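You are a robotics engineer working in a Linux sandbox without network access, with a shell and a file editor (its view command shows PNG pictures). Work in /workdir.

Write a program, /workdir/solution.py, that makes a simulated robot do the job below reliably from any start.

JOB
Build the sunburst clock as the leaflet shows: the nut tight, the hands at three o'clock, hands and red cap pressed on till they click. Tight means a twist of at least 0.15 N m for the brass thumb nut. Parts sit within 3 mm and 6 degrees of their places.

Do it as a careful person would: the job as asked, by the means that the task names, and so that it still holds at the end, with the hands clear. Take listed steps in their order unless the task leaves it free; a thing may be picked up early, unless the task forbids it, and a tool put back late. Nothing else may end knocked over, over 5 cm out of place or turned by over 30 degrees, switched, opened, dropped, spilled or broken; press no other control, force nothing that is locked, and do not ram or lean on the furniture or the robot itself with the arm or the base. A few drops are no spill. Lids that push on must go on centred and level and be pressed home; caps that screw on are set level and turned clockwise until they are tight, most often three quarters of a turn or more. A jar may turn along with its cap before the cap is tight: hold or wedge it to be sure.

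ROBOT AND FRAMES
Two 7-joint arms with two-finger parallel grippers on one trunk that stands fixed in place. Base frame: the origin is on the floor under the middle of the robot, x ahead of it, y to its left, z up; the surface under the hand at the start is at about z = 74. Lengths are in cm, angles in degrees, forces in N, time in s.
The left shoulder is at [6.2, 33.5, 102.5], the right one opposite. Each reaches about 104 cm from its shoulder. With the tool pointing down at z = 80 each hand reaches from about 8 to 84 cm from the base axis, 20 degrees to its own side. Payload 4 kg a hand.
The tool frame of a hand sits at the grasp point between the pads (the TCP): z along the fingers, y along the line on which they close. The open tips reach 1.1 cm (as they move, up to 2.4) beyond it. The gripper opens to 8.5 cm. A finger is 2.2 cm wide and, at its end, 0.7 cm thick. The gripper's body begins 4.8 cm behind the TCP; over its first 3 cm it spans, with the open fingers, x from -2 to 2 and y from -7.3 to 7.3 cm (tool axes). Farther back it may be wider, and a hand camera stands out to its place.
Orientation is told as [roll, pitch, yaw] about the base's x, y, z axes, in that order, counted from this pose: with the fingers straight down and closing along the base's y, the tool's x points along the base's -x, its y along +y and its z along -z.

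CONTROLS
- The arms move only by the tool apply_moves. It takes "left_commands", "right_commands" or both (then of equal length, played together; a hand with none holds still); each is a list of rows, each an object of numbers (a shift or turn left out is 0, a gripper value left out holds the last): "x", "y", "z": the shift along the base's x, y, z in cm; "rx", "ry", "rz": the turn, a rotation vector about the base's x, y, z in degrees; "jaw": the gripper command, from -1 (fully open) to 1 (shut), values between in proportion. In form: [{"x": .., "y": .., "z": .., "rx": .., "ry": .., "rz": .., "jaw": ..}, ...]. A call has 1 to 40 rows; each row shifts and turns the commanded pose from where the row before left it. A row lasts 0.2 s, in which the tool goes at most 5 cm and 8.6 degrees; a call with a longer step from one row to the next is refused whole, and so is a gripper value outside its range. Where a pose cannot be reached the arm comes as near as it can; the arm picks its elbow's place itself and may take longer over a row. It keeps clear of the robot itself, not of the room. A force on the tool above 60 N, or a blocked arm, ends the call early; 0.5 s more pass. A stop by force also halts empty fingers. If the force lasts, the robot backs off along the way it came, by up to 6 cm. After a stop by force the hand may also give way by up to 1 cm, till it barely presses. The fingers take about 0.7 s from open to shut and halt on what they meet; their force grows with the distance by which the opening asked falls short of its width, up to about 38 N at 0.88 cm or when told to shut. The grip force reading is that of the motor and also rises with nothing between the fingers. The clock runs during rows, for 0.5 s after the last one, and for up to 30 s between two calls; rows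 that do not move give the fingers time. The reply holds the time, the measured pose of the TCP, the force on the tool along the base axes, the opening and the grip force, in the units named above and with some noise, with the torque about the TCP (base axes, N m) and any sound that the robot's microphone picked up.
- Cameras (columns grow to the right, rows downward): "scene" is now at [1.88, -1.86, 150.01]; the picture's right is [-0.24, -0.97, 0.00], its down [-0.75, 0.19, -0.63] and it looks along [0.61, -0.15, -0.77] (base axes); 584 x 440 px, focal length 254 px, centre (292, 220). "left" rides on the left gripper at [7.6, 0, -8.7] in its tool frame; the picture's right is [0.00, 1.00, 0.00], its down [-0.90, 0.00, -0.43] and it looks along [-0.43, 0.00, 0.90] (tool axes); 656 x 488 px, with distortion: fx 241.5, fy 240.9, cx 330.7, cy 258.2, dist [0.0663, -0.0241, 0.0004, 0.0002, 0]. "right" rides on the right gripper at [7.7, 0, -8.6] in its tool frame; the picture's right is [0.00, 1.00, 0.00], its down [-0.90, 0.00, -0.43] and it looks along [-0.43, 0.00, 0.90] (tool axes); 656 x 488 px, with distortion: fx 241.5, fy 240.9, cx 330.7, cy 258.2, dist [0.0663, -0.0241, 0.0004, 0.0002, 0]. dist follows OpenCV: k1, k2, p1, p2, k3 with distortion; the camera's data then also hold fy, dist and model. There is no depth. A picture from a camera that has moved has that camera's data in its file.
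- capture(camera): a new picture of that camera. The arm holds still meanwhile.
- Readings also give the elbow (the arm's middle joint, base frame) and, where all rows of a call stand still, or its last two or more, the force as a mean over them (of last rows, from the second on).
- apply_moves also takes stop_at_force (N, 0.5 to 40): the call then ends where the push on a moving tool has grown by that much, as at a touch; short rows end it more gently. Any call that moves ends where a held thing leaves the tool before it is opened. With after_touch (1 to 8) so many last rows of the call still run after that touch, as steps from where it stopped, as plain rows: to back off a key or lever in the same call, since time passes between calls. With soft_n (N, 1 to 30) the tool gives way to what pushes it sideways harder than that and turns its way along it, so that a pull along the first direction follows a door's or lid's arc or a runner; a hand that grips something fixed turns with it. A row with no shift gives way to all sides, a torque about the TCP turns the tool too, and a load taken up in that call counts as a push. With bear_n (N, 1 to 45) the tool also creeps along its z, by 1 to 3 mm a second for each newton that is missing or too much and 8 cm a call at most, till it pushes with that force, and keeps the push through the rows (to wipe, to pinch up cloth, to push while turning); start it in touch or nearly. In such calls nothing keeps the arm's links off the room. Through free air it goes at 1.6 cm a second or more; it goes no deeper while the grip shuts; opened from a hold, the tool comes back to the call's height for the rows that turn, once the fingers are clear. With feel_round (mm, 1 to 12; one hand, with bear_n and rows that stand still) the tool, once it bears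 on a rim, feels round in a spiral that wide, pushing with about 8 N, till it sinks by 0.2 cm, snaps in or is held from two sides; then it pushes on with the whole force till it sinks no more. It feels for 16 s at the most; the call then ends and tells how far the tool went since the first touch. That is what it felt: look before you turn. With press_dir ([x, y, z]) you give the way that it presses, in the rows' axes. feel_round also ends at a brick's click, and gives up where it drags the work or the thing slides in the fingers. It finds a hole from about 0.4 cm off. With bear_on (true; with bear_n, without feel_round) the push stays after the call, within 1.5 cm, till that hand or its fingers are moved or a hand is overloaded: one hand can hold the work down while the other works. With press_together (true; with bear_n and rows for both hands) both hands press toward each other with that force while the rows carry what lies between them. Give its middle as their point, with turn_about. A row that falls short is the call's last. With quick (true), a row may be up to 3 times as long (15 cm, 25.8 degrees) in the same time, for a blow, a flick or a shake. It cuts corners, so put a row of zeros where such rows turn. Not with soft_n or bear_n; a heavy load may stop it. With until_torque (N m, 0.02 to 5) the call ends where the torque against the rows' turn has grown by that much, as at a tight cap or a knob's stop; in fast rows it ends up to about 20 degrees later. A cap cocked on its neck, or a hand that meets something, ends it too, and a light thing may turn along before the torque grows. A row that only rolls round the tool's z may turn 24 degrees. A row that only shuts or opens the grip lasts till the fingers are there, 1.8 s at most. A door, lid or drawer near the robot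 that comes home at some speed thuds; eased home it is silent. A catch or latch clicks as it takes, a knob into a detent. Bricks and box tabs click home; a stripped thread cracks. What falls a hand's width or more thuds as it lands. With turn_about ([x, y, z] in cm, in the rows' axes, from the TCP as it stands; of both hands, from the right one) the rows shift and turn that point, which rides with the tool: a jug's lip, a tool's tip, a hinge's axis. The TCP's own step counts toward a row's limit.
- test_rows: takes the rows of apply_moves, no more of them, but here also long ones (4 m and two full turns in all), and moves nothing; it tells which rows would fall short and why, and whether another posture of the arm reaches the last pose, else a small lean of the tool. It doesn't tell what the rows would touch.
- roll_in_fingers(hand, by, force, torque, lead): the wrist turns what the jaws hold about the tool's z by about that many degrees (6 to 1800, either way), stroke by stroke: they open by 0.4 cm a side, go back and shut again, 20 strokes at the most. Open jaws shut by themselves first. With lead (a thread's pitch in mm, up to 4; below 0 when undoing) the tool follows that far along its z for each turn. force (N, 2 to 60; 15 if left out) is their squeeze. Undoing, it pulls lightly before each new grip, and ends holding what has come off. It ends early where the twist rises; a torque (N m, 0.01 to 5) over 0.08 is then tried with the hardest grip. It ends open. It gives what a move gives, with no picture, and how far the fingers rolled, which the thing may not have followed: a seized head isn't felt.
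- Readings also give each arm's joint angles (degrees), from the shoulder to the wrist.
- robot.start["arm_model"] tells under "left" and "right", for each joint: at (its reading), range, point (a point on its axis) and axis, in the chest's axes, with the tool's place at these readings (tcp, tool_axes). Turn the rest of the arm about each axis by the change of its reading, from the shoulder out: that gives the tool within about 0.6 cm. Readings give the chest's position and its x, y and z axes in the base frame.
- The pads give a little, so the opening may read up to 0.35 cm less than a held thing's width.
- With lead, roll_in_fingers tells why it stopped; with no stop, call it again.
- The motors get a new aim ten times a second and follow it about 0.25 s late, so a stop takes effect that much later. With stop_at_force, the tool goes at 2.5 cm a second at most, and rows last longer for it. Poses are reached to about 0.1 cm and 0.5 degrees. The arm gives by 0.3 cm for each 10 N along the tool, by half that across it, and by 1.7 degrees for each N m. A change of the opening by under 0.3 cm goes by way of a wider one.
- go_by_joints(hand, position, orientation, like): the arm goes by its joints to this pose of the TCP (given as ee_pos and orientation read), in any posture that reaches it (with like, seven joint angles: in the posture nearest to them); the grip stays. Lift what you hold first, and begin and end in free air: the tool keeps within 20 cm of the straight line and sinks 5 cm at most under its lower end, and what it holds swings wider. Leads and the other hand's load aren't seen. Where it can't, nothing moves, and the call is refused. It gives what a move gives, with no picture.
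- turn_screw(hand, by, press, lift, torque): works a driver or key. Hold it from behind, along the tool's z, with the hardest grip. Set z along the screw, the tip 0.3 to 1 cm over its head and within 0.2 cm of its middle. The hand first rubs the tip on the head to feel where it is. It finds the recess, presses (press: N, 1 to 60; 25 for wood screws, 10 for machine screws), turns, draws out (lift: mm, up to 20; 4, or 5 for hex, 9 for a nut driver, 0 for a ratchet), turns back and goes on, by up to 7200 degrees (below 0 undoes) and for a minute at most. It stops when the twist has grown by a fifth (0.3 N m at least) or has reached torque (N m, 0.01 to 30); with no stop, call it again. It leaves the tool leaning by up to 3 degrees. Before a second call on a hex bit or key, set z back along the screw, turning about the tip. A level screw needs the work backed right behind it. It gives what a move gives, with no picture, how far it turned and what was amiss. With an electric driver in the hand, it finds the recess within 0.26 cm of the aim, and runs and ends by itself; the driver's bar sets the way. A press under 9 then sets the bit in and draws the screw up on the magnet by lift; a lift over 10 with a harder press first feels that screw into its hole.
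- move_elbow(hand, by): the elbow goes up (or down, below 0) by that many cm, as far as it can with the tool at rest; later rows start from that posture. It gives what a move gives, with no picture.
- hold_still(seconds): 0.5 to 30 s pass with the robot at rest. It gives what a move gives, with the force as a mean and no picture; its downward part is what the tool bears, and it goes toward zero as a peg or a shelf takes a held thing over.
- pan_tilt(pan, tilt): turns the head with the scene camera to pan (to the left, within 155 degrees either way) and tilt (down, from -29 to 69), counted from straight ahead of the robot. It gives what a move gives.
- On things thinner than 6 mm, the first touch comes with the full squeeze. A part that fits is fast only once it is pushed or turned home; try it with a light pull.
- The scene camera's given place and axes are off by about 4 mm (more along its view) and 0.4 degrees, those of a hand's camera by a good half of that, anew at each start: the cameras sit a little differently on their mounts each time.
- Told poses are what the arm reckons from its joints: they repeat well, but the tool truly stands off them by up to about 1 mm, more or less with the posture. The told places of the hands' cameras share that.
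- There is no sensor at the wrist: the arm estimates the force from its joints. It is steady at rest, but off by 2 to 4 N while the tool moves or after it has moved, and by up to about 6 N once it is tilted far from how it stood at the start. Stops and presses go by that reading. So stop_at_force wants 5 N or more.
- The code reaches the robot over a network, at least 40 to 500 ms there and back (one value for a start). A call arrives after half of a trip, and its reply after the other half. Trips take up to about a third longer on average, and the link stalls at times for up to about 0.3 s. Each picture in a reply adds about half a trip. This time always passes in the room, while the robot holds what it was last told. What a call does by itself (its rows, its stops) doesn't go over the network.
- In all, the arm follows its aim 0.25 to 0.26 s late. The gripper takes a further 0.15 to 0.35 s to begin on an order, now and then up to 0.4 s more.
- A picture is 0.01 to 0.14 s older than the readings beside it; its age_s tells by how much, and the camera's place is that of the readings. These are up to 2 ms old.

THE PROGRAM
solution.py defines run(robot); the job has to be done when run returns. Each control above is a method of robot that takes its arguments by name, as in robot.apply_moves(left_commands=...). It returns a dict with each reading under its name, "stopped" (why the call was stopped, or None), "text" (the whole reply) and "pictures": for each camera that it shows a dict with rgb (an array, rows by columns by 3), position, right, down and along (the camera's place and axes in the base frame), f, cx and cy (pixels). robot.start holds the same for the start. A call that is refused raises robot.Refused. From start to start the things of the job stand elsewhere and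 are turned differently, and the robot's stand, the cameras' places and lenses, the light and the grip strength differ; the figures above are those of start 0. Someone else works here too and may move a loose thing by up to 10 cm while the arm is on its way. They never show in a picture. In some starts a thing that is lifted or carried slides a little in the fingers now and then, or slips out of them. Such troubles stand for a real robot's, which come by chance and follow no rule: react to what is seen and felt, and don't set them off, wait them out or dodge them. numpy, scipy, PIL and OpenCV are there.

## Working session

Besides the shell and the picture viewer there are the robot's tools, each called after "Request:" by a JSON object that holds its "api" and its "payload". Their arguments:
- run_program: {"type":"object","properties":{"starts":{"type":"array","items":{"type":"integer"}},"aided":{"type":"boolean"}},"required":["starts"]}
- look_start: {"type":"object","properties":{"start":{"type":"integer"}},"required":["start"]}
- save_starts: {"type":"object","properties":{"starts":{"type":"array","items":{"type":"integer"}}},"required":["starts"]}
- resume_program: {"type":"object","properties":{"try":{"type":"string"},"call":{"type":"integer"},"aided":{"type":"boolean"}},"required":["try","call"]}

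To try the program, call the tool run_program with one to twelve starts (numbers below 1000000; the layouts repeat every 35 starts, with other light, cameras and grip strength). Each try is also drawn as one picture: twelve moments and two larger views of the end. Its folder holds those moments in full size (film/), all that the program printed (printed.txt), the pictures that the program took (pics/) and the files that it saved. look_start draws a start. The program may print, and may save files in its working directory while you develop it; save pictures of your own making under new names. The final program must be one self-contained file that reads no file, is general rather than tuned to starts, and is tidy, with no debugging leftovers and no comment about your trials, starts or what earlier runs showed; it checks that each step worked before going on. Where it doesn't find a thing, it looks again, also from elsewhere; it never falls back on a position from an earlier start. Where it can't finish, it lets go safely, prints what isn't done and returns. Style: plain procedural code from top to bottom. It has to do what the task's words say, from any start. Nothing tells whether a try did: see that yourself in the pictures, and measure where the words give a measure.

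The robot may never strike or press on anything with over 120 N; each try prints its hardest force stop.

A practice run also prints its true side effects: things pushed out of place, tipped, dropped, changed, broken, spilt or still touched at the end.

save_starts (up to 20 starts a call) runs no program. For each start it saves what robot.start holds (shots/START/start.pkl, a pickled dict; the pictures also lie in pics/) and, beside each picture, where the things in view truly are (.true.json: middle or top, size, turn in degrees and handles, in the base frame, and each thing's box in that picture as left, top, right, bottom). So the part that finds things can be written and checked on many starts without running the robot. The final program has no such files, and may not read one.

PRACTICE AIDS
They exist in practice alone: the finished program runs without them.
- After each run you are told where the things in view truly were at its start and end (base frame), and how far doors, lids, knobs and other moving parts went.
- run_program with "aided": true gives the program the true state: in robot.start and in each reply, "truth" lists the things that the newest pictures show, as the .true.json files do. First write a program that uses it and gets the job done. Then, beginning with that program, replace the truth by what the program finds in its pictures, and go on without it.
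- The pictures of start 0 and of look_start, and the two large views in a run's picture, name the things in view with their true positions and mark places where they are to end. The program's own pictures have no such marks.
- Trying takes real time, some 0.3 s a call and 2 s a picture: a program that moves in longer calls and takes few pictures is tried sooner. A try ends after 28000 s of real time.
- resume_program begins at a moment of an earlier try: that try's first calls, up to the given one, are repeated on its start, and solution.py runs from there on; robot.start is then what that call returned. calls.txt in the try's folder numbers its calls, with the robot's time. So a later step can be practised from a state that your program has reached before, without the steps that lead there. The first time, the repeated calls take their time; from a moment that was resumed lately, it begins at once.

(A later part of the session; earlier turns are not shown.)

```bash
cd /workdir; cat dev/collect.py; cat dev/lib.py; cat dev/data.py; cat dev/cache.py; cat dev/t8.py
```

```text
import numpy as np, cv2, pickle
from types import SimpleNamespace
from scipy.spatial.transform import Rotation as Rot
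DOWN = np.diag([-1.0, 1.0, -1.0])
SHOULDER = {"left": np.array([6.2, 33.5, 102.5]), "right": np.array([6.2, -33.5, 102.5])}
SIDE = {"left": -1, "right": 1}
S = SimpleNamespace()
LOG=[]
def wrap(a, centre=0.0): return (a - centre + 180) % 360 - 180 + centre
def turn(v): return Rot.from_rotvec(v, degrees=True).as_matrix()
def pose(R, p):
    T = np.eye(4); T[:3,:3], T[:3,3] = R, p; return T
def tool_axes(lean, yaw): return turn([lean[0], lean[1], 0]) @ turn([0, 0, yaw]) @ DOWN
def lean_and_yaw(R):
    z = R[:,2]; axis = np.array([z[1], -z[0]]); n = np.linalg.norm(axis)
    lean = axis / max(n, 1e-9) * np.degrees(np.arctan2(n, -z[2]))
    U = turn([*lean, 0]).T @ R @ DOWN
    return lean, np.degrees(np.arctan2(U[1,0], U[0,0]))
def told(hand):
    r = S.last
    return pose(Rot.from_euler('xyz', r[hand+'_orientation'], degrees=True).as_matrix() @ DOWN, r[hand+'_ee_pos'])
def posture(hand, T):
    w = T[:3,3] - 30.95*T[:3,2] - SHOULDER[hand]; d = np.linalg.norm(w)
    az = np.degrees(np.arctan2(w[1], w[0])); lean, yaw = lean_and_yaw(T[:3,:3])
    roll = wrap(SIDE[hand]*(yaw-az), 157.5)
    slope = np.arcsin(w[2]/d) - np.arccos(np.clip((d*d + 31.4**2 - 42.1**2)/(2*d*31.4), -1, 1))
    fore = np.array([np.cos(slope)*np.cos(np.radians(az)), np.cos(slope)*np.sin(np.radians(az)), np.sin(slope)])
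    return d, az, roll, np.degrees(np.arccos(fore @ T[:3,2]))
def move(hand, T, step=4.5, width=None, **limits):
    A = S.aim[hand]
    l0,_ = lean_and_yaw(A[:3,:3]); l1,_ = lean_and_yaw(T[:3,:3])
    _,az0,r0,_ = posture(hand, A); d1,az1,r1,b1 = posture(hand, T)
    y0 = az0 + SIDE[hand]*wrap(r0, S.last[hand+'_joint angles'][6] + 175); y1 = az1 + SIDE[hand]*r1
    n = max(1, int(np.ceil(max(np.linalg.norm(T[:3,3]-A[:3,3])/step, (np.linalg.norm(l1-l0)+abs(y1-y0))/8.3))))
    R, p, rows = A[:3,:3], A[:3,3], []
    for t in np.arange(1, n+1)/n:
        w = np.round(Rot.from_matrix(tool_axes(l0+t*(l1-l0), y0+t*(y1-y0)) @ R.T).as_rotvec(degrees=True), 2)
        d = np.round(A[:3,3] + t*(T[:3,3]-A[:3,3]) - p, 2)
        R, p = turn(w) @ R, p + d
        rows.append(dict(zip(('x','y','z','rx','ry','rz'), map(float, np.r_[d,w]))))
        if width is not None: rows[-1]['jaw'] = 1 - width/4.25
    S.aim[hand] = pose(R, p)
    for i in range(0, n, 40):
        S.last = S.robot.apply_moves(**{hand+'_commands': rows[i:i+40]}, **limits)
        if S.last['stopped']: print('STOP', S.last['stopped']); S.aim[hand] = told(hand); break
    M = told(hand); e = np.linalg.norm(M[:3,3]-T[:3,3]); a = np.degrees(Rot.from_matrix(M[:3,:3]@T[:3,:3].T).magnitude())
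    q = S.last[hand+'_joint angles']
    LOG.append(('move', hand, T, M, q, S.last[hand+'_elbow'], (d1,az1,r1,b1), S.last['t']))
    if e > 0.4 or a > 1.5:
        print('SHORT', hand, T[:3,3].round(1), 'e %.1f a %.1f' % (e,a), 'd %.0f az %.0f roll %.0f bend %.0f' % (d1,az1,r1,b1), q); S.aim[hand] = M
def viewpoint(hand, P, roll, offset):
    u = P[:2]-SHOULDER[hand][:2]; az = np.degrees(np.arctan2(u[1],u[0])); u = u/np.linalg.norm(u)
    for a in range(0, 65, 5):
        R = tool_axes([a*u[1], -a*u[0]], az + SIDE[hand]*roll); p = P - R @ offset; p[2] = max(p[2], 85.5)
        T = pose(R, p)
        if posture(hand, T)[0] < 71: break
    return T
def snap(hand, tag):
    r = S.robot.capture(camera=hand); p = dict(r['pictures'][hand]); p['rgb'] = cv2.imencode('.png', p['rgb'])[1]
    LOG.append(('pic', hand, tag, p, told(hand), r.get('truth'), S.last[hand+'_grip_width']))
    for t in r.get('truth', []): S.truth[t['name']] = t
def park(hand):
    P = SHOULDER[hand] + [30, -SIDE[hand]*15, 2]
    move(hand, pose(tool_axes([0,0], SIDE[hand]*60), P))
def run(robot):
    S.robot, S.last = robot, robot.start
    S.aim = {h: told(h) for h in SIDE}; S.truth = {t['name']: t for t in robot.start['truth']}
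    B = S.truth['blue project board']; RB = turn([0,0,B['yaw']]); b = lambda x,y,z=74.8: np.r_[(np.array(B['centre']) + RB @ [x,y,0])[:2], z]
    M = b(0,2); main = min(SIDE, key=lambda h: np.linalg.norm(M-SHOULDER[h])); other = 'left' if main=='right' else 'right'
    park(other)
    for roll in (60,150,240):
        move(main, viewpoint(main, b(0,-1), roll, np.array([0,0,14.])), width=8.5); snap(main, 'cal')
    for x in (28,-26):
        move(main, viewpoint(main, b(x,0), 180, np.array([6,0,22.]))); snap(main, 'survey')
    for name in ['gold sunburst','marble clock face','purple spacer ring','brass thumb nut','short hour hand','long minute hand','red shaft cap'][::-1]:
        if name not in S.truth: print('no', name); continue
        P = np.array(S.truth[name]['centre']); h = main
        if np.linalg.norm((P-SHOULDER[main])[:2]) > 86 and np.linalg.norm(P-SHOULDER[other]) < np.linalg.norm(P-SHOULDER[main])+5:
            h = other; park(main)
        for roll in (225,135):
            off = np.array([5,0,14.]) if 'sun' in name else np.array([3,0,11.]) if 'face' in name else np.array([1.5,0,9.])
            move(h, viewpoint(h, P, roll, off), width=8.5); snap(h, name)
        if h != main: park(h)
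    pickle.dump(LOG, open('log.pkl','wb')); print('t', S.last['t'])
import glob
_ns={}
src=''.join(open(f).read() for f in sorted(glob.glob('/workdir/dev/src/[a-y]_*.py')))
exec(compile(src,'/workdir/dev/all.py','exec'),globals()); open('/workdir/dev/all.py','w').write(src)
from data import *
def true_pose(name,t):
    T=level_pose(*t['centre'][:2],t['centre'][2]-{'sunburst':.85,'face':.85,'movement':3.5}.get(name,PARTS[name].height/2),t['yaw'])
    return T@level_pose(*{'hour':(-1.4,0),'minute':(0,-2.25)}.get(name,(0,0)),0)
def board_pose(t):
    c=t['centre'][:2]
    if t['yaw']==-135: c=[71.086,-14.486]
    return level_pose(*c,74.8,t['yaw'])
def drawn(view,items,zoom=1,box=None):
    im=np.clip(view.rgb,0,255).astype(np.uint8)
    x0,y0,x1,y1=box or (0,0,im.shape[1],im.shape[0])
    im=cv2.warpAffine(im,np.array([[zoom,0,-x0*zoom],[0,zoom,-y0*zoom]],float),(int((x1-x0)*zoom),int((y1-y0)*zoom)),flags=cv2.INTER_CUBIC)
    for name,T in items:
        for v,P,n,g,w in edge_marks([view],PARTS[name].shapes,T,2):
            u=project(view,P)
            for a,b,ww in zip(u,u+n*g[:,None],w):
                cv2.circle(im,tuple(np.round((a-[x0,y0])*zoom).astype(int).tolist()),1 if zoom>1.5 else 0,(0,255,0) if ww>0.5 else (255,255,0) if ww>0.2 else (255,0,0),-1)
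    return im[::-1,::-1]
def crop(view,name,T,size=200,half=None):
    u=project(view,apply(T,[0,0,0.4])); h=half or (PARTS[name].span+1)*view.focal[0]/np.linalg.norm(T[:3,3]-view.camera[:3,3])
    return cv2.resize(drawn(view,[(name,T)],size/(2*h),(u[0]-h,u[1]-h,u[0]+h,u[1]+h)),(size,size))
def sheet(ims,cols,path='/workdir/dev/a.png'):
    h=max(i.shape[0] for i in ims); w=max(i.shape[1] for i in ims); W=np.zeros((h*((len(ims)+cols-1)//cols),w*cols,3),np.uint8)
    for k,i in enumerate(ims): W[h*(k//cols):h*(k//cols)+i.shape[0],w*(k%cols):w*(k%cols)+i.shape[1]]=i
    cv2.imwrite(path,W[:,:,::-1])
def label(im,t):
    im=np.ascontiguousarray(im); cv2.putText(im,t,(2,12),0,0.42,(0,0,0),3); cv2.putText(im,t,(2,12),0,0.42,(255,255,0),1); return im
import sys,glob,pickle,json,numpy as np,cv2
sys.path.insert(0,'/workdir/dev')
KEY={'gold sunburst':'sunburst','marble clock face':'face','purple spacer ring':'ring','brass thumb nut':'nut','short hour hand':'hour','long minute hand':'minute','red shaft cap':'cap','clock movement':'movement','blue project board':'board','clock leaflet':'leaflet'}
def shot_truth(s):
    T={KEY[t['name']]:t for c in ('scene','left','right') for t in json.load(open(f'/workdir/shots/{s}/pics/000_{c}.true.json'))['things']}
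    if 'board' not in T:
        if T['sunburst']['centre'][1]<30: T['board']=dict(centre=[71.1,-14.5,75],yaw=-135)
        else: T['board']=dict(centre=[70.5,50,75],yaw=-90,guess=1)
    return T
def runs():
    for d in sorted(glob.glob('/workdir/runs/01[12]_start*')):
        L=pickle.load(open(d+'/log.pkl','rb')); s=int(d.split('start')[1]); T=shot_truth(s%35); P=[]
        for e in L:
            if e[0]=='pic':
                p=dict(e[3]); p['rgb']=cv2.imdecode(p['rgb'],1); P.append((e[1],KEY.get(e[2],e[2]),p,e[4]))
                for t in e[5] or []: T[KEY[t['name']]]=t
        yield s,T,P
from lib import *
def cached():
    import os
    if not os.path.exists('/workdir/dev/cams.pkl'):
        C={}
        for s,T,P in runs():
            S.board=board_pose(T['board'])
            for k,(h,tag,p,M) in enumerate(P):
                v=make_view(p); v.tool=M; v.width=8.5; sort_colours(v); locate_camera(v,0.4); C[s,k]=v.camera
        pickle.dump(C,open('/workdir/dev/cams.pkl','wb'))
    C=pickle.load(open('/workdir/dev/cams.pkl','rb'))
    for s,T,P in runs():
        S.board=board_pose(T['board']); V=[]
        T.setdefault('movement',dict(centre=[*apply(S.board,[0,2,0])[:2],78.3],yaw=T['board']['yaw'],tilt=0))
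        S.where={n:true_pose(n,T[n]) for n in ('sunburst','face','movement')}; S.done=[]
        for k,(h,tag,p,M) in enumerate(P):
            v=make_view(p); v.tool=M; v.width=8.5; v.camera=C[s,k]; sort_colours(v); V.append((tag,v))
        yield s,T,V
from cache import *
import time
t0=time.time(); ims=[]; R={}; F={}
for s,T,V in cached():
    for name in ORDER:
        G=true_pose(name,T[name])
        for tag,v in V:
            if tag in('survey','cal'):
                E,q=detect(name,v)
                if E is not None: F.setdefault((name,apart(E,G)<1.2),[]).append(q)
        vs=[v for tag,v in V if tag==name]; d=[detect(name,v) for v in vs]
        E,q=measure(name,vs,[x[0] for x in d]); m=[0,0,{'sunburst':.85,'face':.85}.get(name,PARTS[name].height/2)]
        e=apply(E,m)-apply(G,m); dy=wrap(yaw_of(E)-yaw_of(G))*bool(PARTS[name].marks)
        R.setdefault(name,[]).append((q,min(x[1] for x in d),np.linalg.norm(e[:2]),abs(e[2]),abs(dy)))
        if T[name]['tilt'] or tilt_of(E)>0.5 or abs(e[2])>0.1:
            print(s,name,'true tilt',T[name]['tilt'],'est %.1f'%tilt_of(E),e.round(2),'q %.2f'%q,[round(x[1],2) for x in d]); ims+=[label(crop(v,name,E),f'{s} {name}') for v in vs]
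for n,a in R.items():
    a=np.array(a); print(n,'q min %.2f det min %.2f'%(a[:,0].min(),a[:,1].min()),'max err',a[:,2:].max(0).round(2),'| survey true',np.percentile(F[n,True],[0,10,50]).round(2),'false',np.sort(F.get((n,False),[0]))[-3:].round(2))
print(time.time()-t0); sheet(ims,8)
```

```bash
cd /workdir; cat dev/tab.txt | head -80; ls runs/010_start14 runs/010_start14/pics; cat dev/mont.py; cat runs/010_start14/printed.txt | head -80
```

```text
0 L [54.06, 5.47, 107.48] R [56.98, -38.88, 98.95] [-14.0, 50.7] [-0.02, -0.0, 102.49] []
    clock movement       [72.5, -15.9, 78.3] [5.6, 5.6, 7.0] -135.0 0 [74.8, 81.7] board: [-0.  2.] 0.0
    gold sunburst        [95.5, 4.6, 75.7] [22.0, 22.0, 1.7] -52.0 0 [74.8, 76.5] board: [-30.8   3.7] 83.0
    marble clock face    [62.1, -37.1, 75.7] [12.8, 12.8, 1.7] 148.0 0 [74.8, 76.5] board: [22.3  9.6] -77.0
    purple spacer ring   [45.7, -18.7, 75.2] [3.2, 3.2, 0.8] -41.0 0 [74.8, 75.6] board: [ 20.9 -15. ] 94.0
    brass thumb nut      [44.1, -36.9, 75.2] [2.4, 2.4, 0.9] 71.0 0 [74.8, 75.7] board: [34.9 -3.3] -154.0
    short hour hand      [54.6, -16.7, 75.2] [4.4, 1.6, 0.8] -58.0 0 [74.8, 75.6] board: [ 13.2 -10.1] 77.0
    long minute hand     [47.5, -27.1, 75.2] [1.6, 6.1, 0.8] -135.0 0 [74.8, 75.6] board: [25.6 -7.8] 0.0
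    red shaft cap        [39.1, -23.3, 75.4] [1.5, 1.5, 1.2] -47.0 0 [74.8, 76.0] board: [ 28.8 -16.4] 88.0
    clock leaflet        [87.8, -41.2, 87.3] [42.0, 19.3, 26.5] -138.0 0 [74.0, 100.5] board: [ 7.1 30.7] -3.0
    blue project board   [71.1, -14.5, 75.0] [84.0, 33.0, 2.0] -135.0 0 [74.0, 76.0] board: [0. 0.] 0.0
1 L [48.75, 55.37, 99.32] R [52.0, -45.02, 103.3] [19.6, 47.5] [-0.01, 0.0, 102.48] []
    clock movement       [67.5, 50.0, 78.3] [5.6, 5.6, 7.0] -90.0 0 [74.8, 81.7] board: [0. 2.] 0.0
    gold sunburst        [67.8, 73.0, 75.7] [22.0, 22.0, 1.7] 69.0 0 [74.8, 76.5] board: [-23.    2.3] 159.0
    marble clock face    [71.5, 35.8, 75.7] [12.8, 12.8, 1.7] -88.0 0 [74.8, 76.5] board: [14.2  6. ] 2.0
    purple spacer ring   [50.2, 10.8, 75.2] [3.2, 3.2, 0.8] -103.0 0 [74.8, 75.6] board: [ 39.2 -15.3] -13.0
    brass thumb nut      [62.7, 10.7, 75.2] [2.4, 2.4, 0.9] 51.0 0 [74.8, 75.7] board: [39.3 -2.8] 141.0
    short hour hand      [53.9, 30.9, 75.2] [4.4, 1.6, 0.8] -161.0 0 [74.8, 75.6] board: [ 19.1 -11.6] -71.0
    long minute hand     [59.5, 21.5, 75.2] [1.6, 6.1, 0.8] 122.0 0 [74.8, 75.6] board: [28.5 -6. ] -148.0
    red shaft cap        [58.3, 7.2, 74.9] [1.5, 1.5, 1.2] -17.0 41 [73.9, 76.0] board: [42.8 -7.2] 73.0
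    clock leaflet -
    blue project board   [65.5, 50.0, 75.0] [84.0, 33.0, 2.0] -90.0 0 [74.0, 76.0] board: [0. 0.] 0.0
2 L [52.24, 15.01, 102.37] R [45.31, -30.13, 107.98] [-9.8, 51.2] [-0.01, 0.01, 102.49] []
    clock movement       [72.5, -15.9, 78.3] [5.6, 5.6, 7.0] -135.0 0 [74.8, 81.7] board: [-0.  2.] 0.0
    gold sunburst        [95.0, 10.4, 75.7] [22.0, 22.0, 1.7] 4.0 0 [74.8, 76.5] board: [-34.5  -0.7] 139.0
    marble clock face    [68.1, -27.9, 75.7] [12.8, 12.8, 1.7] -139.0 0 [74.8, 76.5] board: [11.6  7.4] -4.0
    purple spacer ring   [62.6, -16.1, 75.2] [3.2, 3.2, 0.8] 119.0 0 [74.8, 75.6] board: [ 7.1 -4.9] -106.0
    brass thumb nut      [44.3, -46.1, 75.2] [2.4, 2.4, 0.9] 112.0 0 [74.8, 75.7] board: [41.3  3.4] -113.0
    short hour hand      [53.9, -18.4, 75.2] [4.4, 1.6, 0.8] -64.0 0 [74.8, 75.6] board: [14.9 -9.4] 71.0
    long minute hand     [44.7, -19.4, 75.2] [1.6, 6.1, 0.8] -26.0 0 [74.8, 75.6] board: [ 22.1 -15.2] 109.0
    red shaft cap        [35.3, -28.9, 75.4] [1.5, 1.5, 1.2] -57.0 0 [74.8, 76.0] board: [ 35.5 -15.1] 78.0
    clock leaflet -
    blue project board   [71.1, -14.5, 75.0] [84.0, 33.0, 2.0] -135.0 0 [74.0, 76.0] board: [0. 0.] 0.0
3 L [42.74, 45.88, 106.3] R [50.74, -49.22, 104.13] [35.8, 44.2] [0.0, -0.01, 102.49] []
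    clock movement       [62.5, 40.0, 78.3] [5.6, 5.6, 7.0] -90.0 0 [74.8, 81.7] board: [0. 2.] 0.0
    gold sunburst        [62.8, 61.2, 75.7] [22.0, 22.0, 1.7] 9.0 0 [74.8, 76.5] board: [-21.2   2.3] 99.0
    marble clock face    [65.8, 20.7, 75.7] [12.8, 12.8, 1.7] 29.0 0 [74.8, 76.5] board: [19.3  5.3] 119.0
    purple spacer ring   [75.7, 6.8, 75.2] [3.2, 3.2, 0.8] 37.0 0 [74.8, 75.6] board: [33.2 15.2] 127.0
    brass thumb nut      [64.4, 8.3, 75.2] [2.4, 2.4, 0.9] 150.0 0 [74.8, 75.7] board: [31.7  3.9] -120.0
    short hour hand      [45.9, 21.5, 75.2] [4.4, 1.6, 0.8] 98.0 0 [74.8, 75.6] board: [ 18.5 -14.6] -172.0
    long minute hand     [48.8, 14.6, 75.2] [1.6, 6.1, 0.8] -4.0 0 [74.8, 75.6] board: [ 25.4 -11.7] 86.0
    red shaft cap        [57.9, 2.7, 75.4] [1.5, 1.5, 1.2] -172.0 0 [74.8, 76.0] board: [37.3 -2.6] -82.0
    clock leaflet -
    blue project board   [60.5, 40.0, 75.0] [84.0, 33.0, 2.0] -90.0 0 [74.0, 76.0] board: [0. 0.] 0.0
4 L [54.31, 2.85, 107.54] R [49.99, -41.71, 108.73] [-15.4, 50.1] [0.0, 0.01, 102.48] []
    clock movement       [72.5, -15.9, 78.3] [5.6, 5.6, 7.0] -135.0 0 [74.8, 81.7] board: [-0.  2.] 0.0
    gold sunburst        [97.2, 10.2, 75.7] [22.0, 22.0, 1.7] 84.0 0 [74.8, 76.5] board: [-35.9   1. ] -141.0
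    marble clock face    [59.6, -29.5, 75.7] [12.8, 12.8, 1.7] -120.0 0 [74.8, 76.5] board: [18.7  2.5] 15.0
    purple spacer ring   [45.7, -46.1, 75.2] [3.2, 3.2, 0.8] 178.0 0 [74.8, 75.6] board: [40.3  4.4] -47.0
    brass thumb nut      [43.1, -38.3, 75.2] [2.4, 2.4, 0.9] 44.0 0 [74.8, 75.7] board: [36.6 -3. ] 179.0
    short hour hand      [51.7, -11.6, 75.2] [4.4, 1.6, 0.8] 177.0 0 [74.8, 75.6] board: [ 11.7 -15.8] -48.0
    long minute hand     [45.9, -25.6, 75.2] [1.6, 6.1, 0.8] -69.0 0 [74.8, 75.6] board: [ 25.7 -10. ] 66.0
    red shaft cap        [37.5, -27.9, 75.4] [1.5, 1.5, 1.2] -7.0 0 [74.8, 76.0] board: [ 33.2 -14.3] 128.0
    clock leaflet -
    blue project board   [71.1, -14.5, 75.0] [84.0, 33.0, 2.0] -135.0 0 [74.0, 76.0] board: [0. 0.] 0.0
5 L [46.76, 49.3, 103.96] R [51.41, -46.97, 107.31] [17.3, 51.3] [-0.0, -0.01, 102.47] []
    clock movement       [67.5, 40.0, 78.3] [5.6, 5.6, 7.0] -90.0 0 [74.8, 81.7] board: [0. 2.] 0.0
    gold sunburst        [62.9, 68.2, 75.7] [22.0, 22.0, 1.7] -71.0 0 [74.8, 76.5] board: [-28.2  -2.6] 19.0
    marble clock face    [75.1, 1.0, 75.7] [12.8, 12.8, 1.7] 0.0 0 [74.8, 76.5] board: [39.   9.6] 90.0
    purple spacer ring   [55.1, 3.4, 75.2] [3.2, 3.2, 0.8] 65.0 0 [74.8, 75.6] board: [ 36.6 -10.4] 155.0
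    brass thumb nut      [65.0, -1.7, 75.2] [2.4, 2.4, 0.9] -166.0 0 [74.8, 75.7] board: [41.7 -0.5] -76.0
    short hour hand      [50.8, 25.7, 75.2] [4.4, 1.6, 0.8] 89.0 0 [74.8, 75.6] board: [ 14.3 -14.7] 179.0
    long minute hand     [49.6, 16.6, 75.2] [1.6, 6.1, 0.8] 1.0 0 [74.8, 75.6] board: [ 23.4 -15.9] 91.0
    red shaft cap        [60.5, 9.1, 75.4] [1.5, 1.5, 1.2] -14.0 0 [74.8, 76.0] board: [30.9 -5. ] 76.0
    clock leaflet -
    blue project board   [65.5, 40.0, 75.0] [84.0, 33.0, 2.0] -90.0 0 [74.0, 76.0] board: [0. 0.] 0.0
6 L [53.99, 6.08, 109.69] R [45.29, -49.54, 107.69] [-10.4, 52.0] [-0.0, -0.0, 102.47] []
    clock movement       [72.5, -15.9, 78.3] [5.6, 5.6, 7.0] -135.0 0 [74.8, 81.7] board: [-0.  2.] 0.0
    gold sunburst        [82.7, 2.4, 75.7] [22.0, 22.0, 1.7] 55.0 0 [74.8, 76.5] board: [-20.2  -3.7] -170.0
    marble clock face    [57.6, -34.2, 75.7] [12.8, 12.8, 1.7] -152.0 0 [74.8, 76.5] board: [23.5  4.4] -17.0
    purple spacer ring   [58.6, -50.8, 75.1] [3.2, 3.2, 0.8] 61.0 27 [73.8, 76.3] board: [34.5 16.8] -164.0
    brass thumb nut      [40.3, -40.5, 75.2] [2.4, 2.4, 0.9] 85.0 0 [74.8, 75.7] board: [40.2 -3.4] -140.0
    short hour hand      [55.6, -19.7, 75.2] [4.4, 1.6, 0.8] -162.0 0 [74.8, 75.6] board: [14.6 -7.3] -27.0
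    long minute hand     [47.7, -20.6, 75.2] [1.6, 6.1, 0.8] -40.0 0 [74.8, 75.6] board: [ 20.9 -12.2] 95.0
    red shaft cap        [42.8, -26.5, 75.4] [1.5, 1.5, 1.2] 78.0 0 [74.8, 76.0] board: [ 28.5 -11.5] -147.0
    clock leaflet -
    blue project board   [71.1, -14.5, 75.0] [84.0, 33.0, 2.0] -135.0 0 [74.0, 76.0] board: [0. 0.] 0.0
7 L [37.44, 3.77, 102.68] R [53.6, -52.81, 98.99] [-17.3, 48.7] [-0.01, 0.0, 102.47] []
runs/010_start14:
calls.txt
film
film.png
pics
printed.txt
solution.py

runs/010_start14/pics:
133_left.json
133_left.png
137_left.json
137_left.png
141_left.json
141_left.png
145_left.json
145_left.png
147_left.json
147_left.png
150_left.json
150_left.png
152_left.json
152_left.png
156_left.json
156_left.png
161_left.json
161_left.png
165_left.json
165_left.png
169_left.json
169_left.png
173_left.json
173_left.png
177_left.json
177_left.png
180_left.json
180_left.png
185_left.json
185_left.png
189_left.json
189_left.png
192_left.json
192_left.png
194_left.json
194_left.png
197_left.json
197_left.png
199_left.json
199_left.png
204_left.json
204_left.png
208_left.json
208_left.png
212_left.json
212_left.png
216_left.json
216_left.png
220_left.json
220_left.png
224_left.json
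224_left.png
228_left.json
228_left.png
232_left.json
232_left.png
236_left.json
236_left.png
239_left.json
239_left.png
241_left.json
241_left.png
244_left.json
244_left.png
246_left.json
246_left.png
251_left.json
251_left.png
255_left.json
255_left.png
259_left.json
259_left.png
263_left.json
263_left.png
267_left.json
267_left.png
271_left.json
271_left.png
274_left.json
274_left.png
279_left.json
279_left.png
281_left.json
281_left.png
import sys
from PIL import Image
# usage: mont.py out cols scale rot crop files...
out,cols,scale,rot,crop=sys.argv[1],int(sys.argv[2]),float(sys.argv[3]),int(sys.argv[4]),sys.argv[5]
ims=[]
from PIL import ImageDraw
for f in sys.argv[6:]:
    im=Image.open(f).convert('RGB')
    if crop!='-': im=im.crop(tuple(map(int,crop.split(','))))
    im=im.rotate(rot,expand=True)
    im=im.resize((int(im.width*scale),int(im.height*scale)),Image.BICUBIC)
    ImageDraw.Draw(im).text((3,3),f[-40:],fill=(255,255,0)); ims.append(im)
w=max(i.width for i in ims);h=max(i.height for i in ims)
W=Image.new('RGB',(w*cols,h*((len(ims)+cols-1)//cols)))
for k,i in enumerate(ims): W.paste(i,(w*(k%cols),h*(k//cols)))
W.save(out)
jaw [62.48, 40.03, 81.04] [-0.1, -0.1, 121.4] F [-0.1, 0.3, -0.4] M [-0.08, -0.13, -0.04] w 3.46 0.1 q7 56.3 t 325.6 {}
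go [62.48 40.03 88.  ] -238 [62.45, 40.04, 88.04] [-0.1, 0.0, 121.5] F [0.1, 0.9, 0.0] M [-0.17, -0.05, -0.11] w 3.46 0.0 q7 57.4 t 327.0 {}
go [55. 30. 92.] -90 [54.95, 30.02, 91.98] [0.2, 0.1, -90.2] F [0.6, 0.6, 0.7] M [-0.24, 0.14, 0.0] w 3.46 0.0 q7 -81.8 t 331.6 {}
PIC all None
go [55. 30. 88.] -90 [55.05, 30.01, 88.02] [0.1, 0.1, -90.4] F [-0.3, 1.0, -0.2] M [-0.4, -0.02, -0.14] w 3.46 0.1 q7 -80.4 t 333.0 {}
go [46.94 28.84 88.  ] -76 [46.88, 28.86, 87.94] [0.1, 0.2, -76.3] F [0.3, 0.3, 0.8] M [-0.05, 0.1, -0.09] w 2.77 0.1 q7 -94.5 t 334.6 {}
go [46.94 28.84 80.  ] -76 [46.91, 28.89, 79.95] [0.0, 0.3, -76.4] F [-0.3, 0.8, 0.1] M [-0.21, 0.07, 0.11] w 2.77 0.1 q7 -89.3 t 336.0 {}
PIC above ([46.6, 30.2, 75.2], 104.0, 0)
go [46.94 28.84 77.35] -76 [46.92, 28.85, 77.33] [0.0, 0.3, -76.4] F [0.5, 1.0, 0.1] M [-0.38, 0.06, 0.0] w 2.77 0.0 q7 -87.6 t 337.4 {}
jaw [46.91, 28.86, 77.32] [0.0, 0.2, -76.4] F [0.4, 1.0, 0.3] M [-0.38, 0.08, 0.01] w 1.58 31.1 q7 -87.6 t 339.0 {}
PIC grip ([46.6, 30.2, 75.2], 103.0, 0)
go [46.94 28.84 80.  ] -76 [46.93, 28.8, 80.04] [0.1, 0.2, -76.4] F [0.3, -0.3, -0.7] M [-0.19, 0.07, -0.08] w 1.58 30.8 q7 -89.2 t 340.4 {}
PIC lifted ([46.6, 30.2, 77.9], 103.0, 0)
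go [46.94 28.84 85.  ] -76 [46.91, 28.81, 85.0] [0.0, 0.2, -76.4] F [0.9, -0.3, -0.7] M [-0.02, 0.08, 0.16] w 1.58 30.6 q7 -92.3 t 342.1 {}
go [62.47 40.03 85.  ] -271 [62.43, 39.98, 84.91] [0.1, 0.2, 88.8] F [-0.3, 0.2, -0.7] M [-0.31, -0.07, -0.05] w 1.58 30.5 q7 83.0 t 347.9 {}
PIC hover ([62.4, 38.6, 82.8], -91.0, 0)
go [62.47 40.03 82.8 ] -271 [62.47, 40.05, 82.7] [0.1, 0.2, 89.0] F [0.4, 0.9, -0.3] M [-0.23, 0.06, -0.08] w 1.58 31.1 q7 82.4 t 351.0 {}
PIC down ([62.4, 38.6, 80.6], -91.0, 0)
go [62.47 40.03 82.7 ] -271 [62.48, 40.04, 82.65] [0.0, 0.2, 89.0] F [0.3, 0.4, 0.2] M [-0.18, 0.04, -0.07] w 1.58 30.8 q7 82.4 t 352.4 {}
go [62.47 40.03 82.6 ] -271 [62.48, 40.04, 82.56] [0.0, 0.2, 89.0] F [0.7, 0.1, -0.2] M [-0.16, 0.14, -0.04] w 1.58 30.6 q7 82.4 t 353.4 {}
go [62.47 40.03 82.5 ] -271 [62.47, 40.04, 82.43] [0.0, 0.2, 89.0] F [0.7, 0.4, -0.1] M [-0.23, 0.05, -0.04] w 1.58 31.1 q7 82.3 t 354.4 {}
PIC press ([62.4, 38.6, 80.3], -91.0, 0)
go [62.47 40.03 82.4 ] -271 [62.47, 40.03, 82.34] [0.0, 0.2, 89.0] F [0.6, 0.3, 0.1] M [-0.16, -0.05, 0.0] w 1.58 30.9 q7 82.3 t 355.9 {}
go [62.47 40.03 82.3 ] -271 [62.48, 40.05, 82.22] [0.0, 0.2, 89.0] F [0.6, 0.2, 0.4] M [-0.11, 0.02, 0.03] w 1.58 30.6 q7 82.3 t 356.9 {}
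go [62.47 40.03 82.2 ] -271 [62.47, 40.02, 82.15] [0.0, 0.2, 89.0] F [0.8, 0.6, 0.2] M [-0.16, -0.08, 0.05] w 1.58 31.2 q7 82.2 t 357.9 {}
PIC press ([62.4, 38.6, 80.0], -91.0, 0)
go [62.47 40.03 82.1 ] -271 [62.46, 40.02, 82.14] [0.0, 0.2, 89.0] F [0.7, 0.3, 0.1] M [-0.12, -0.09, 0.05] w 1.58 30.8 q7 82.2 t 359.3 {}
go [62.47 40.03 82.  ] -271 [62.48, 40.04, 82.02] [0.0, 0.2, 89.0] F [0.9, 0.7, 0.4] M [-0.26, -0.01, 0.02] w 1.58 30.9 q7 82.2 t 360.3 {}
go [62.47 40.03 81.9 ] -271 [62.5, 40.04, 81.98] [0.0, 0.2, 89.0] F [0.9, 1.2, 1.7] M [-0.24, -0.03, 0.01] w 1.58 30.6 q7 82.2 t 361.3 {}
PIC press ([62.5, 38.6, 79.9], -91.0, 0)
go [62.47 40.03 81.8 ] -271 [62.49, 40.01, 81.88] [0.1, 0.2, 89.0] F [0.8, 0.7, 3.0] M [-0.2, 0.1, -0.02] w 1.58 30.9 q7 82.2 t 362.7 {'heard': 'snap'}
go [62.47 40.03 81.7 ] -271 [62.49, 40.01, 81.88] [0.1, 0.2, 89.0] F [0.0, 0.8, 4.5] M [-0.2, 0.08, 0.01] w 1.58 30.9 q7 82.2 t 363.7 {}
go [62.47 40.03 81.6 ] -271 [62.49, 40.01, 81.88] [0.1, 0.2, 89.0] F [-0.3, 0.7, 6.3] M [-0.19, 0.11, 0.0] w 1.58 30.9 q7 82.2 t 364.7 {}
PIC press ([62.5, 38.6, 79.8], -91.0, 0)
go [62.47 40.03 81.5 ] -271 [62.5, 40.01, 81.88] [0.0, 0.2, 89.0] F [-0.9, 0.4, 7.6] M [-0.16, 0.16, 0.0] w 1.58 31.2 q7 82.2 t 366.2 {}
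go [62.47 40.03 81.4 ] -271 [62.5, 40.02, 81.88] [0.0, 0.2, 89.0] F [-0.6, -0.3, 9.1] M [-0.2, 0.17, 0.01] w 1.58 30.8 q7 82.2 t 367.2 {}
go [62.47 40.03 81.3 ] -271 [62.5, 40.01, 81.88] [0.0, 0.1, 89.0] F [-2.4, 0.3, 11.1] M [-0.13, 0.14, -0.03] w 1.58 31.3 q7 82.1 t 368.2 {}
PIC press ([62.5, 38.6, 79.8], -91.0, 0)
go [62.47 40.03 81.2 ] -271 [62.5, 40.02, 81.87] [-0.1, 0.2, 89.0] F [-1.7, -0.4, 12.0] M [-0.17, 0.19, -0.03] w 1.58 30.7 q7 82.2 t 369.6 {}
go [62.47 40.03 81.1 ] -271 [62.51, 40.02, 81.87] [0.0, 0.1, 89.0] F [-3.2, 0.4, 14.1] M [-0.13, 0.2, -0.02] w 1.58 31.2 q7 82.1 t 370.6 {}
go [62.47 40.03 81.  ] -271 [62.51, 40.02, 81.87] [-0.1, 0.2, 89.0] F [-3.4, -0.3, 15.3] M [-0.17, 0.17, 0.0] w 1.58 31.0 q7 82.1 t 371.6 {}
PIC press ([62.5, 38.6, 79.8], -91.0, 0)
go [62.47 40.03 80.9 ] -271 [62.51, 40.03, 81.87] [-0.3, 0.1, 89.0] F [-2.2, 0.2, 16.4] M [-0.24, 0.19, -0.05] w 1.58 31.0 q7 82.0 t 373.1 {}
go [62.47 40.03 80.8 ] -271 [62.51, 40.03, 81.86] [-0.3, 0.1, 89.0] F [-3.1, 0.3, 18.2] M [-0.23, 0.15, -0.04] w 1.58 31.1 q7 82.0 t 374.1 {}
PIC pressed ([62.5, 38.6, 79.8], -91.0, 0)
t: 374.1
left_ee_pos: [62.51, 40.03, 81.86]
left_orientation: [-0.3, 0.1, 89.0]
left_force: [-3.1, 0.3, 18.2]
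left_moment: [-0.23, 0.15, -0.04]
left_grip_width: 1.58
left_gripper_force: 31.1
left_joint angles: [-20.5, 50.7, -25.3, 76.7, 23.0, 57.4, 82.0]
left_elbow: [36.11, 44.9, 129.4]
right_ee_pos: [37.59, -0.69, 99.41]
right_orientation: [0.0, 0.0, -0.1]
right_force: [-0.4, 0.7, -1.1]
right_moment: [-0.12, -0.08, 0.02]
right_grip_width: 8.51
right_gripper_force: 0.0
right_joint angles: [44.9, 22.1, -0.8, 88.6, 0.3, 69.3, 134.2]
right_elbow: [17.6, -22.19, 141.5]
left joints allow a turn about the tool's z of: [110.0, -310.0]
chest position: [-0.05, -0.02, 102.48]
chest axes: [[1.0, 0.0, 0.0005], [0.0, 1.0, 0.0003], [-0.0005, -0.0003, 1.0]]
head pan, tilt: [34.7, 52.2]
go [62.47 40.03 81.4 ] -271 [62.51, 40.03, 81.87] [-0.3, 0.1, 89.0] F [0.2, 0.5, 8.5] M [-0.21, 0.02, -0.02] w 1.58 30.7 q7 82.0 t 375.5 {}
jaw [62.5, 40.03, 81.87] [-0.3, 0.1, 89.0] F [0.6, 1.0, 0.0] M [-0.25, 0.07, -0.1] w 2.61 0.0 q7 82.0 t 377.5 {}
go [62.47 40.03 86.  ] -271 [62.37, 40.01, 86.02] [-0.2, 0.2, 88.5] F [0.4, 1.1, -0.3] M [-0.2, 0.09, -0.04] w 2.61 0.0 q7 83.6 t 378.7 {}
PIC after ([62.5, 38.6, 79.8], -91.0, 0)
go [62.47 40.03 88.  ] -271 [62.36, 40.1, 87.98] [-0.2, 0.1, 88.6] F [0.1, 0.6, -1.3] M [-0.14, 0.11, -0.23] w 2.61 0.0 q7 84.1 t 380.1 {}
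go [46.51 15.43 88.  ] -119 [46.4, 15.45, 87.95] [0.2, 0.2, -118.8] F [0.1, -0.2, 0.9] M [-0.2, 0.02, -0.05] w 2.81 0.0 q7 -77.8 t 384.8 {}
go [46.51 15.43 80.  ] -119 [46.54, 15.41, 79.92] [0.0, 0.1, -119.1] F [0.3, 0.7, -0.5] M [-0.28, 0.02, 0.06] w 2.81 0.1 q7 -75.4 t 386.2 {}
PIC above ([47.6, 17.4, 75.2], -29.0, 0)
go [46.51 15.43 77.35] -119 [46.44, 15.49, 77.32] [0.0, 0.1, -119.0] F [2.0, 0.5, -0.7] M [-0.27, 0.28, 0.02] w 2.81 0.1 q7 -74.6 t 387.6 {}
jaw [46.45, 15.48, 77.31] [0.1, 0.1, -119.0] F [1.9, 0.4, -0.4] M [-0.21, 0.27, 0.02] w 1.58 30.7 q7 -74.6 t 389.2 {}
PIC grip ([47.6, 17.4, 75.2], -30.0, 0)
go [46.51 15.43 80.  ] -119 [46.5, 15.41, 80.02] [0.2, 0.2, -119.1] F [1.0, 1.1, -0.8] M [-0.37, 0.18, -0.01] w 1.58 30.4 q7 -75.2 t 390.7 {}
PIC lifted ([47.6, 17.3, 77.9], -30.0, 0)
go [46.51 15.43 85.  ] -119 [46.52, 15.43, 85.0] [0.1, 0.1, -119.1] F [0.4, 0.1, -1.0] M [-0.12, 0.14, -0.05] w 1.58 30.5 q7 -76.4 t 392.3 {}
```

View /workdir/start0/pics/000_scene.png

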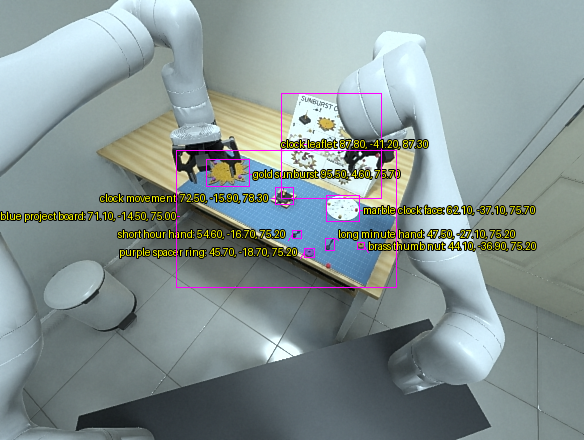

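```bash
cd /workdir; cat runs/010_start14/solution.py | head -120; ls runs/00[789]_start14/pics | head -100; grep -n "PIC" runs/00[789]_start14/printed.txt | head -70
```

```text
import numpy as np, cv2, pickle
from scipy.spatial.transform import Rotation as Rot
DOWN = np.diag([-1.0, 1.0, -1.0])
class S: pass
def rot_of(o):
    return Rot.from_euler('xyz', o, degrees=True).as_matrix() @ DOWN
def init(robot,h):
    S.robot=robot; S.r=robot.start if h+'_ee_pos' in robot.start else robot.hold_still(seconds=0.5); S.h=h; sync(); S.truth={}; upd(S.r)
def upd(r):
    for t in r.get('truth',[]): S.truth[t['name']]=t
def sync():
    S.p=np.array(S.r[S.h+'_ee_pos']); S.R=rot_of(S.r[S.h+'_orientation']); y=S.r[S.h+'_orientation'][2]
    S.yaw=y if not hasattr(S,'yaw') else S.yaw+(y-S.yaw+180)%360-180
def show(tag):
    r=S.r;h=S.h
    known={h+'_'+k for k in ('ee_pos','orientation','force','moment','grip_width','gripper_force','joint angles','elbow')}
    extra={k:v for k,v in r.items() if k not in known and not k.startswith(('left_','right_','chest','head','left joints','right joints')) and k not in('text','truth','pictures','t') and v is not None}
    print(tag,r[h+'_ee_pos'],r[h+'_orientation'],'F',r[h+'_force'],'M',r[h+'_moment'],'w',r[h+'_grip_width'],r[h+'_gripper_force'],'q7',r[h+'_joint angles'][6],'t',r['t'],extra)
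def send(rows,tag='',**k):
    S.r=S.robot.apply_moves(**{S.h+'_commands':rows},**k); upd(S.r); show(tag)
def go(p,yaw=None,step=4.0,jaw=None,**k):
    yaw=S.yaw if yaw is None else yaw
    p=np.array(p,float); n=max(1,int(np.ceil(max(np.linalg.norm(p-S.p)/step,abs(yaw-S.yaw)/8))))
    rows=[];R=S.R;P=S.p.copy()
    for i in range(1,n+1):
        R1=rot_of([0,0,S.yaw+(yaw-S.yaw)*i/n]); w=np.round(Rot.from_matrix(R1@R.T).as_rotvec(degrees=True),2); R=Rot.from_rotvec(w,degrees=True).as_matrix()@R; d=np.round(S.p+(p-S.p)*i/n-P,2); P=P+d
        row=dict(zip(('x','y','z','rx','ry','rz'),map(float,np.r_[d,w])))
        if jaw is not None: row['jaw']=jaw
        rows.append(row)
    S.p,S.R,S.yaw=P,R,yaw
    while rows:
        send(rows[:40],f'go {np.round(p,2)} {yaw:.0f}',**k); rows=rows[40:]
        if S.r['stopped']: sync(); break
def jaw(w): send([{'jaw':1-w/4.25}],'jaw')
def cap(tag,name=None):
    r=S.robot.capture(camera=S.h); upd(r)
    t=S.truth.get(name); print('PIC',tag,t and (t['centre'],t['yaw'],t['tilt']))
def u(a): return np.array([np.cos(np.radians(a)),np.sin(np.radians(a))])
def yawfit(y): return (y+300)%360-300
def run(robot):
    init(robot,'left'); S.yaw=yawfit(S.yaw)
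    jaw(3.5); go([*S.p[:2],88]); go([55,30,92],-90); cap('all')
    M=np.array([62.47,40.03])
    for name,off,da,final,seat in (('short hour hand',1.4,0,-91,79.35),('long minute hand',2.25,90,-1,80.3),('red shaft cap',0,0,-90,81.15)):
        t=S.truth[name]; a=t['yaw']+da; c=np.array(t['centre'][:2])-off*u(a); z=77.35
        g=yawfit(a+180) if off else -90; f=yawfit(final+180) if off else -90
        go([*S.p[:2],88]); go([*c,88],g,jaw=0.35); go([*c,80]); cap('above',name); go([*c,z]); jaw(0); cap('grip',name); go([*c,80]); cap('lifted',name); go([*c,85]); go([*M,85],f); cap('hover',name)
        go([*M,z+seat-74.8+0.9],step=0.25,stop_at_force=8); cap('down',name)
        for i in range(20):
            go(S.p+[0,0,-0.1]); 
            if i%3==2: cap('press',name)
            if S.r['left_force'][2]>25: break
        cap('pressed',name); print(S.r['text'])
        go(S.p+[0,0,0.6]); jaw(2.6); go([*S.p[:2],86]); cap('after',name)
    go([60,36,84],-45); cap('end')
runs/007_start14/pics:
000_left.json
000_left.png
000_right.json
000_right.png
000_scene.json
000_scene.png
009_left.json
009_left.png
012_left.json
012_left.png
015_left.json
015_left.png
024_left.json
024_left.png
027_left.json
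027_left.png
030_left.json
030_left.png
035_left.json
035_left.png
039_left.json
039_left.png
042_left.json
042_left.png
045_left.json
045_left.png
050_left.json
050_left.png
054_left.json
054_left.png
057_left.json
057_left.png

runs/008_start14/pics:
058_left.json
058_left.png
059_left.json
059_left.png
062_left.json
062_left.png
065_left.json
065_left.png
067_left.json
067_left.png
069_left.json
069_left.png
073_left.json
073_left.png
076_left.json
076_left.png
079_left.json
079_left.png
082_left.json
082_left.png
085_left.json
085_left.png
088_left.json
088_left.png

runs/009_start14/pics:
090_left.json
090_left.png
096_left.json
096_left.png
099_left.json
099_left.png
102_left.json
102_left.png
105_left.json
105_left.png
109_left.json
109_left.png
112_left.json
112_left.png
115_left.json
115_left.png
118_left.json
118_left.png
121_left.json
121_left.png
124_left.json
124_left.png
128_left.json
128_left.png
131_left.json
131_left.png
runs/007_start14/printed.txt:7:PIC hover ([62.4, 40.0, 83.3], -90.0, 0)
runs/007_start14/printed.txt:9:PIC down ([62.4, 40.0, 77.3], -90.0, 1)
runs/007_start14/printed.txt:12:PIC after ([62.4, 40.1, 77.3], -89.0, 0)
runs/007_start14/printed.txt:19:PIC hover ([62.1, 39.9, 83.3], -90.0, 0)
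runs/007_start14/printed.txt:21:PIC down ([62.3, 40.0, 78.0], -91.0, 4)
runs/007_start14/printed.txt:24:PIC after ([62.5, 40.0, 77.8], -92.0, 0)
runs/007_start14/printed.txt:28:PIC grip ([49.7, -0.1, 75.2], -150.0, 0)
runs/007_start14/printed.txt:31:PIC hover ([62.3, 40.1, 83.3], -150.0, 0)
runs/007_start14/printed.txt:33:PIC down ([62.4, 40.0, 77.9], -150.0, 0)
runs/007_start14/printed.txt:36:PIC after ([62.4, 40.0, 77.8], -149.0, 0)
runs/007_start14/printed.txt:40:PIC grip ([62.5, 6.5, 75.3], -42.0, 1)
runs/007_start14/printed.txt:43:PIC hover ([62.4, 40.1, 83.4], -42.0, 0)
runs/007_start14/printed.txt:45:PIC down ([62.5, 40.0, 79.4], -42.0, 0)
runs/008_start14/printed.txt:1:PIC start ([62.5, 40.0, 79.4], -42.0, 0)
runs/008_start14/printed.txt:4:PIC turn ([62.4, 40.0, 79.4], -88.0, 1)
runs/008_start14/printed.txt:6:PIC turn ([62.4, 40.0, 79.4], -132.0, 1)
runs/008_start14/printed.txt:8:PIC turn ([62.4, 40.1, 79.4], -178.0, 1)
runs/008_start14/printed.txt:10:PIC turn ([62.4, 40.1, 79.4], 138.0, 0)
runs/008_start14/printed.txt:36:PIC rolled ([62.5, 40.0, 79.2], 137.0, 0)
runs/008_start14/printed.txt:38:PIC rolled ([62.5, 40.0, 79.1], 137.0, 0)
runs/008_start14/printed.txt:40:PIC rolled ([62.5, 40.0, 79.0], 138.0, 0)
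runs/008_start14/printed.txt:42:PIC rolled ([62.5, 40.0, 78.9], 137.0, 0)
runs/008_start14/printed.txt:44:PIC rolled ([62.5, 40.0, 78.7], 137.0, 0)
runs/008_start14/printed.txt:46:PIC rolled ([62.5, 40.0, 78.7], -55.0, 0)
runs/009_start14/printed.txt:6:PIC turn ([62.5, 40.0, 78.7], -59.0, 0)
runs/009_start14/printed.txt:10:PIC turn ([62.5, 40.0, 78.7], -59.0, 0)
runs/009_start14/printed.txt:14:PIC turn ([62.5, 40.0, 78.7], -60.0, 0)
runs/009_start14/printed.txt:18:PIC turn ([62.5, 40.0, 78.7], -60.0, 0)
runs/009_start14/printed.txt:22:PIC turn ([62.5, 40.0, 78.7], -60.0, 0)
runs/009_start14/printed.txt:26:PIC turn ([62.5, 40.0, 78.7], -62.0, 0)
runs/009_start14/printed.txt:30:PIC turn ([62.5, 40.0, 78.7], -62.0, 0)
runs/009_start14/printed.txt:34:PIC turn ([62.5, 40.0, 78.7], -63.0, 0)
runs/009_start14/printed.txt:38:PIC turn ([62.5, 40.0, 78.7], -63.0, 0)
runs/009_start14/printed.txt:42:PIC turn ([62.5, 40.0, 78.7], -63.0, 0)
runs/009_start14/printed.txt:46:PIC turn ([62.5, 40.0, 78.7], -63.0, 0)
runs/009_start14/printed.txt:50:PIC turn ([62.5, 40.0, 78.7], -64.0, 0)
```

```bash
cd /workdir; ls runs/010_start14/pics/*.png | wc -l; python3 dev/mont.py dev/a.png 4 0.6 180 - $(ls runs/010_start14/pics/*.png | sed -n '1p;2p;3p;4p;5p;6p;13p;14p;15p;16p;17p;18p')
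```

```text
42
```

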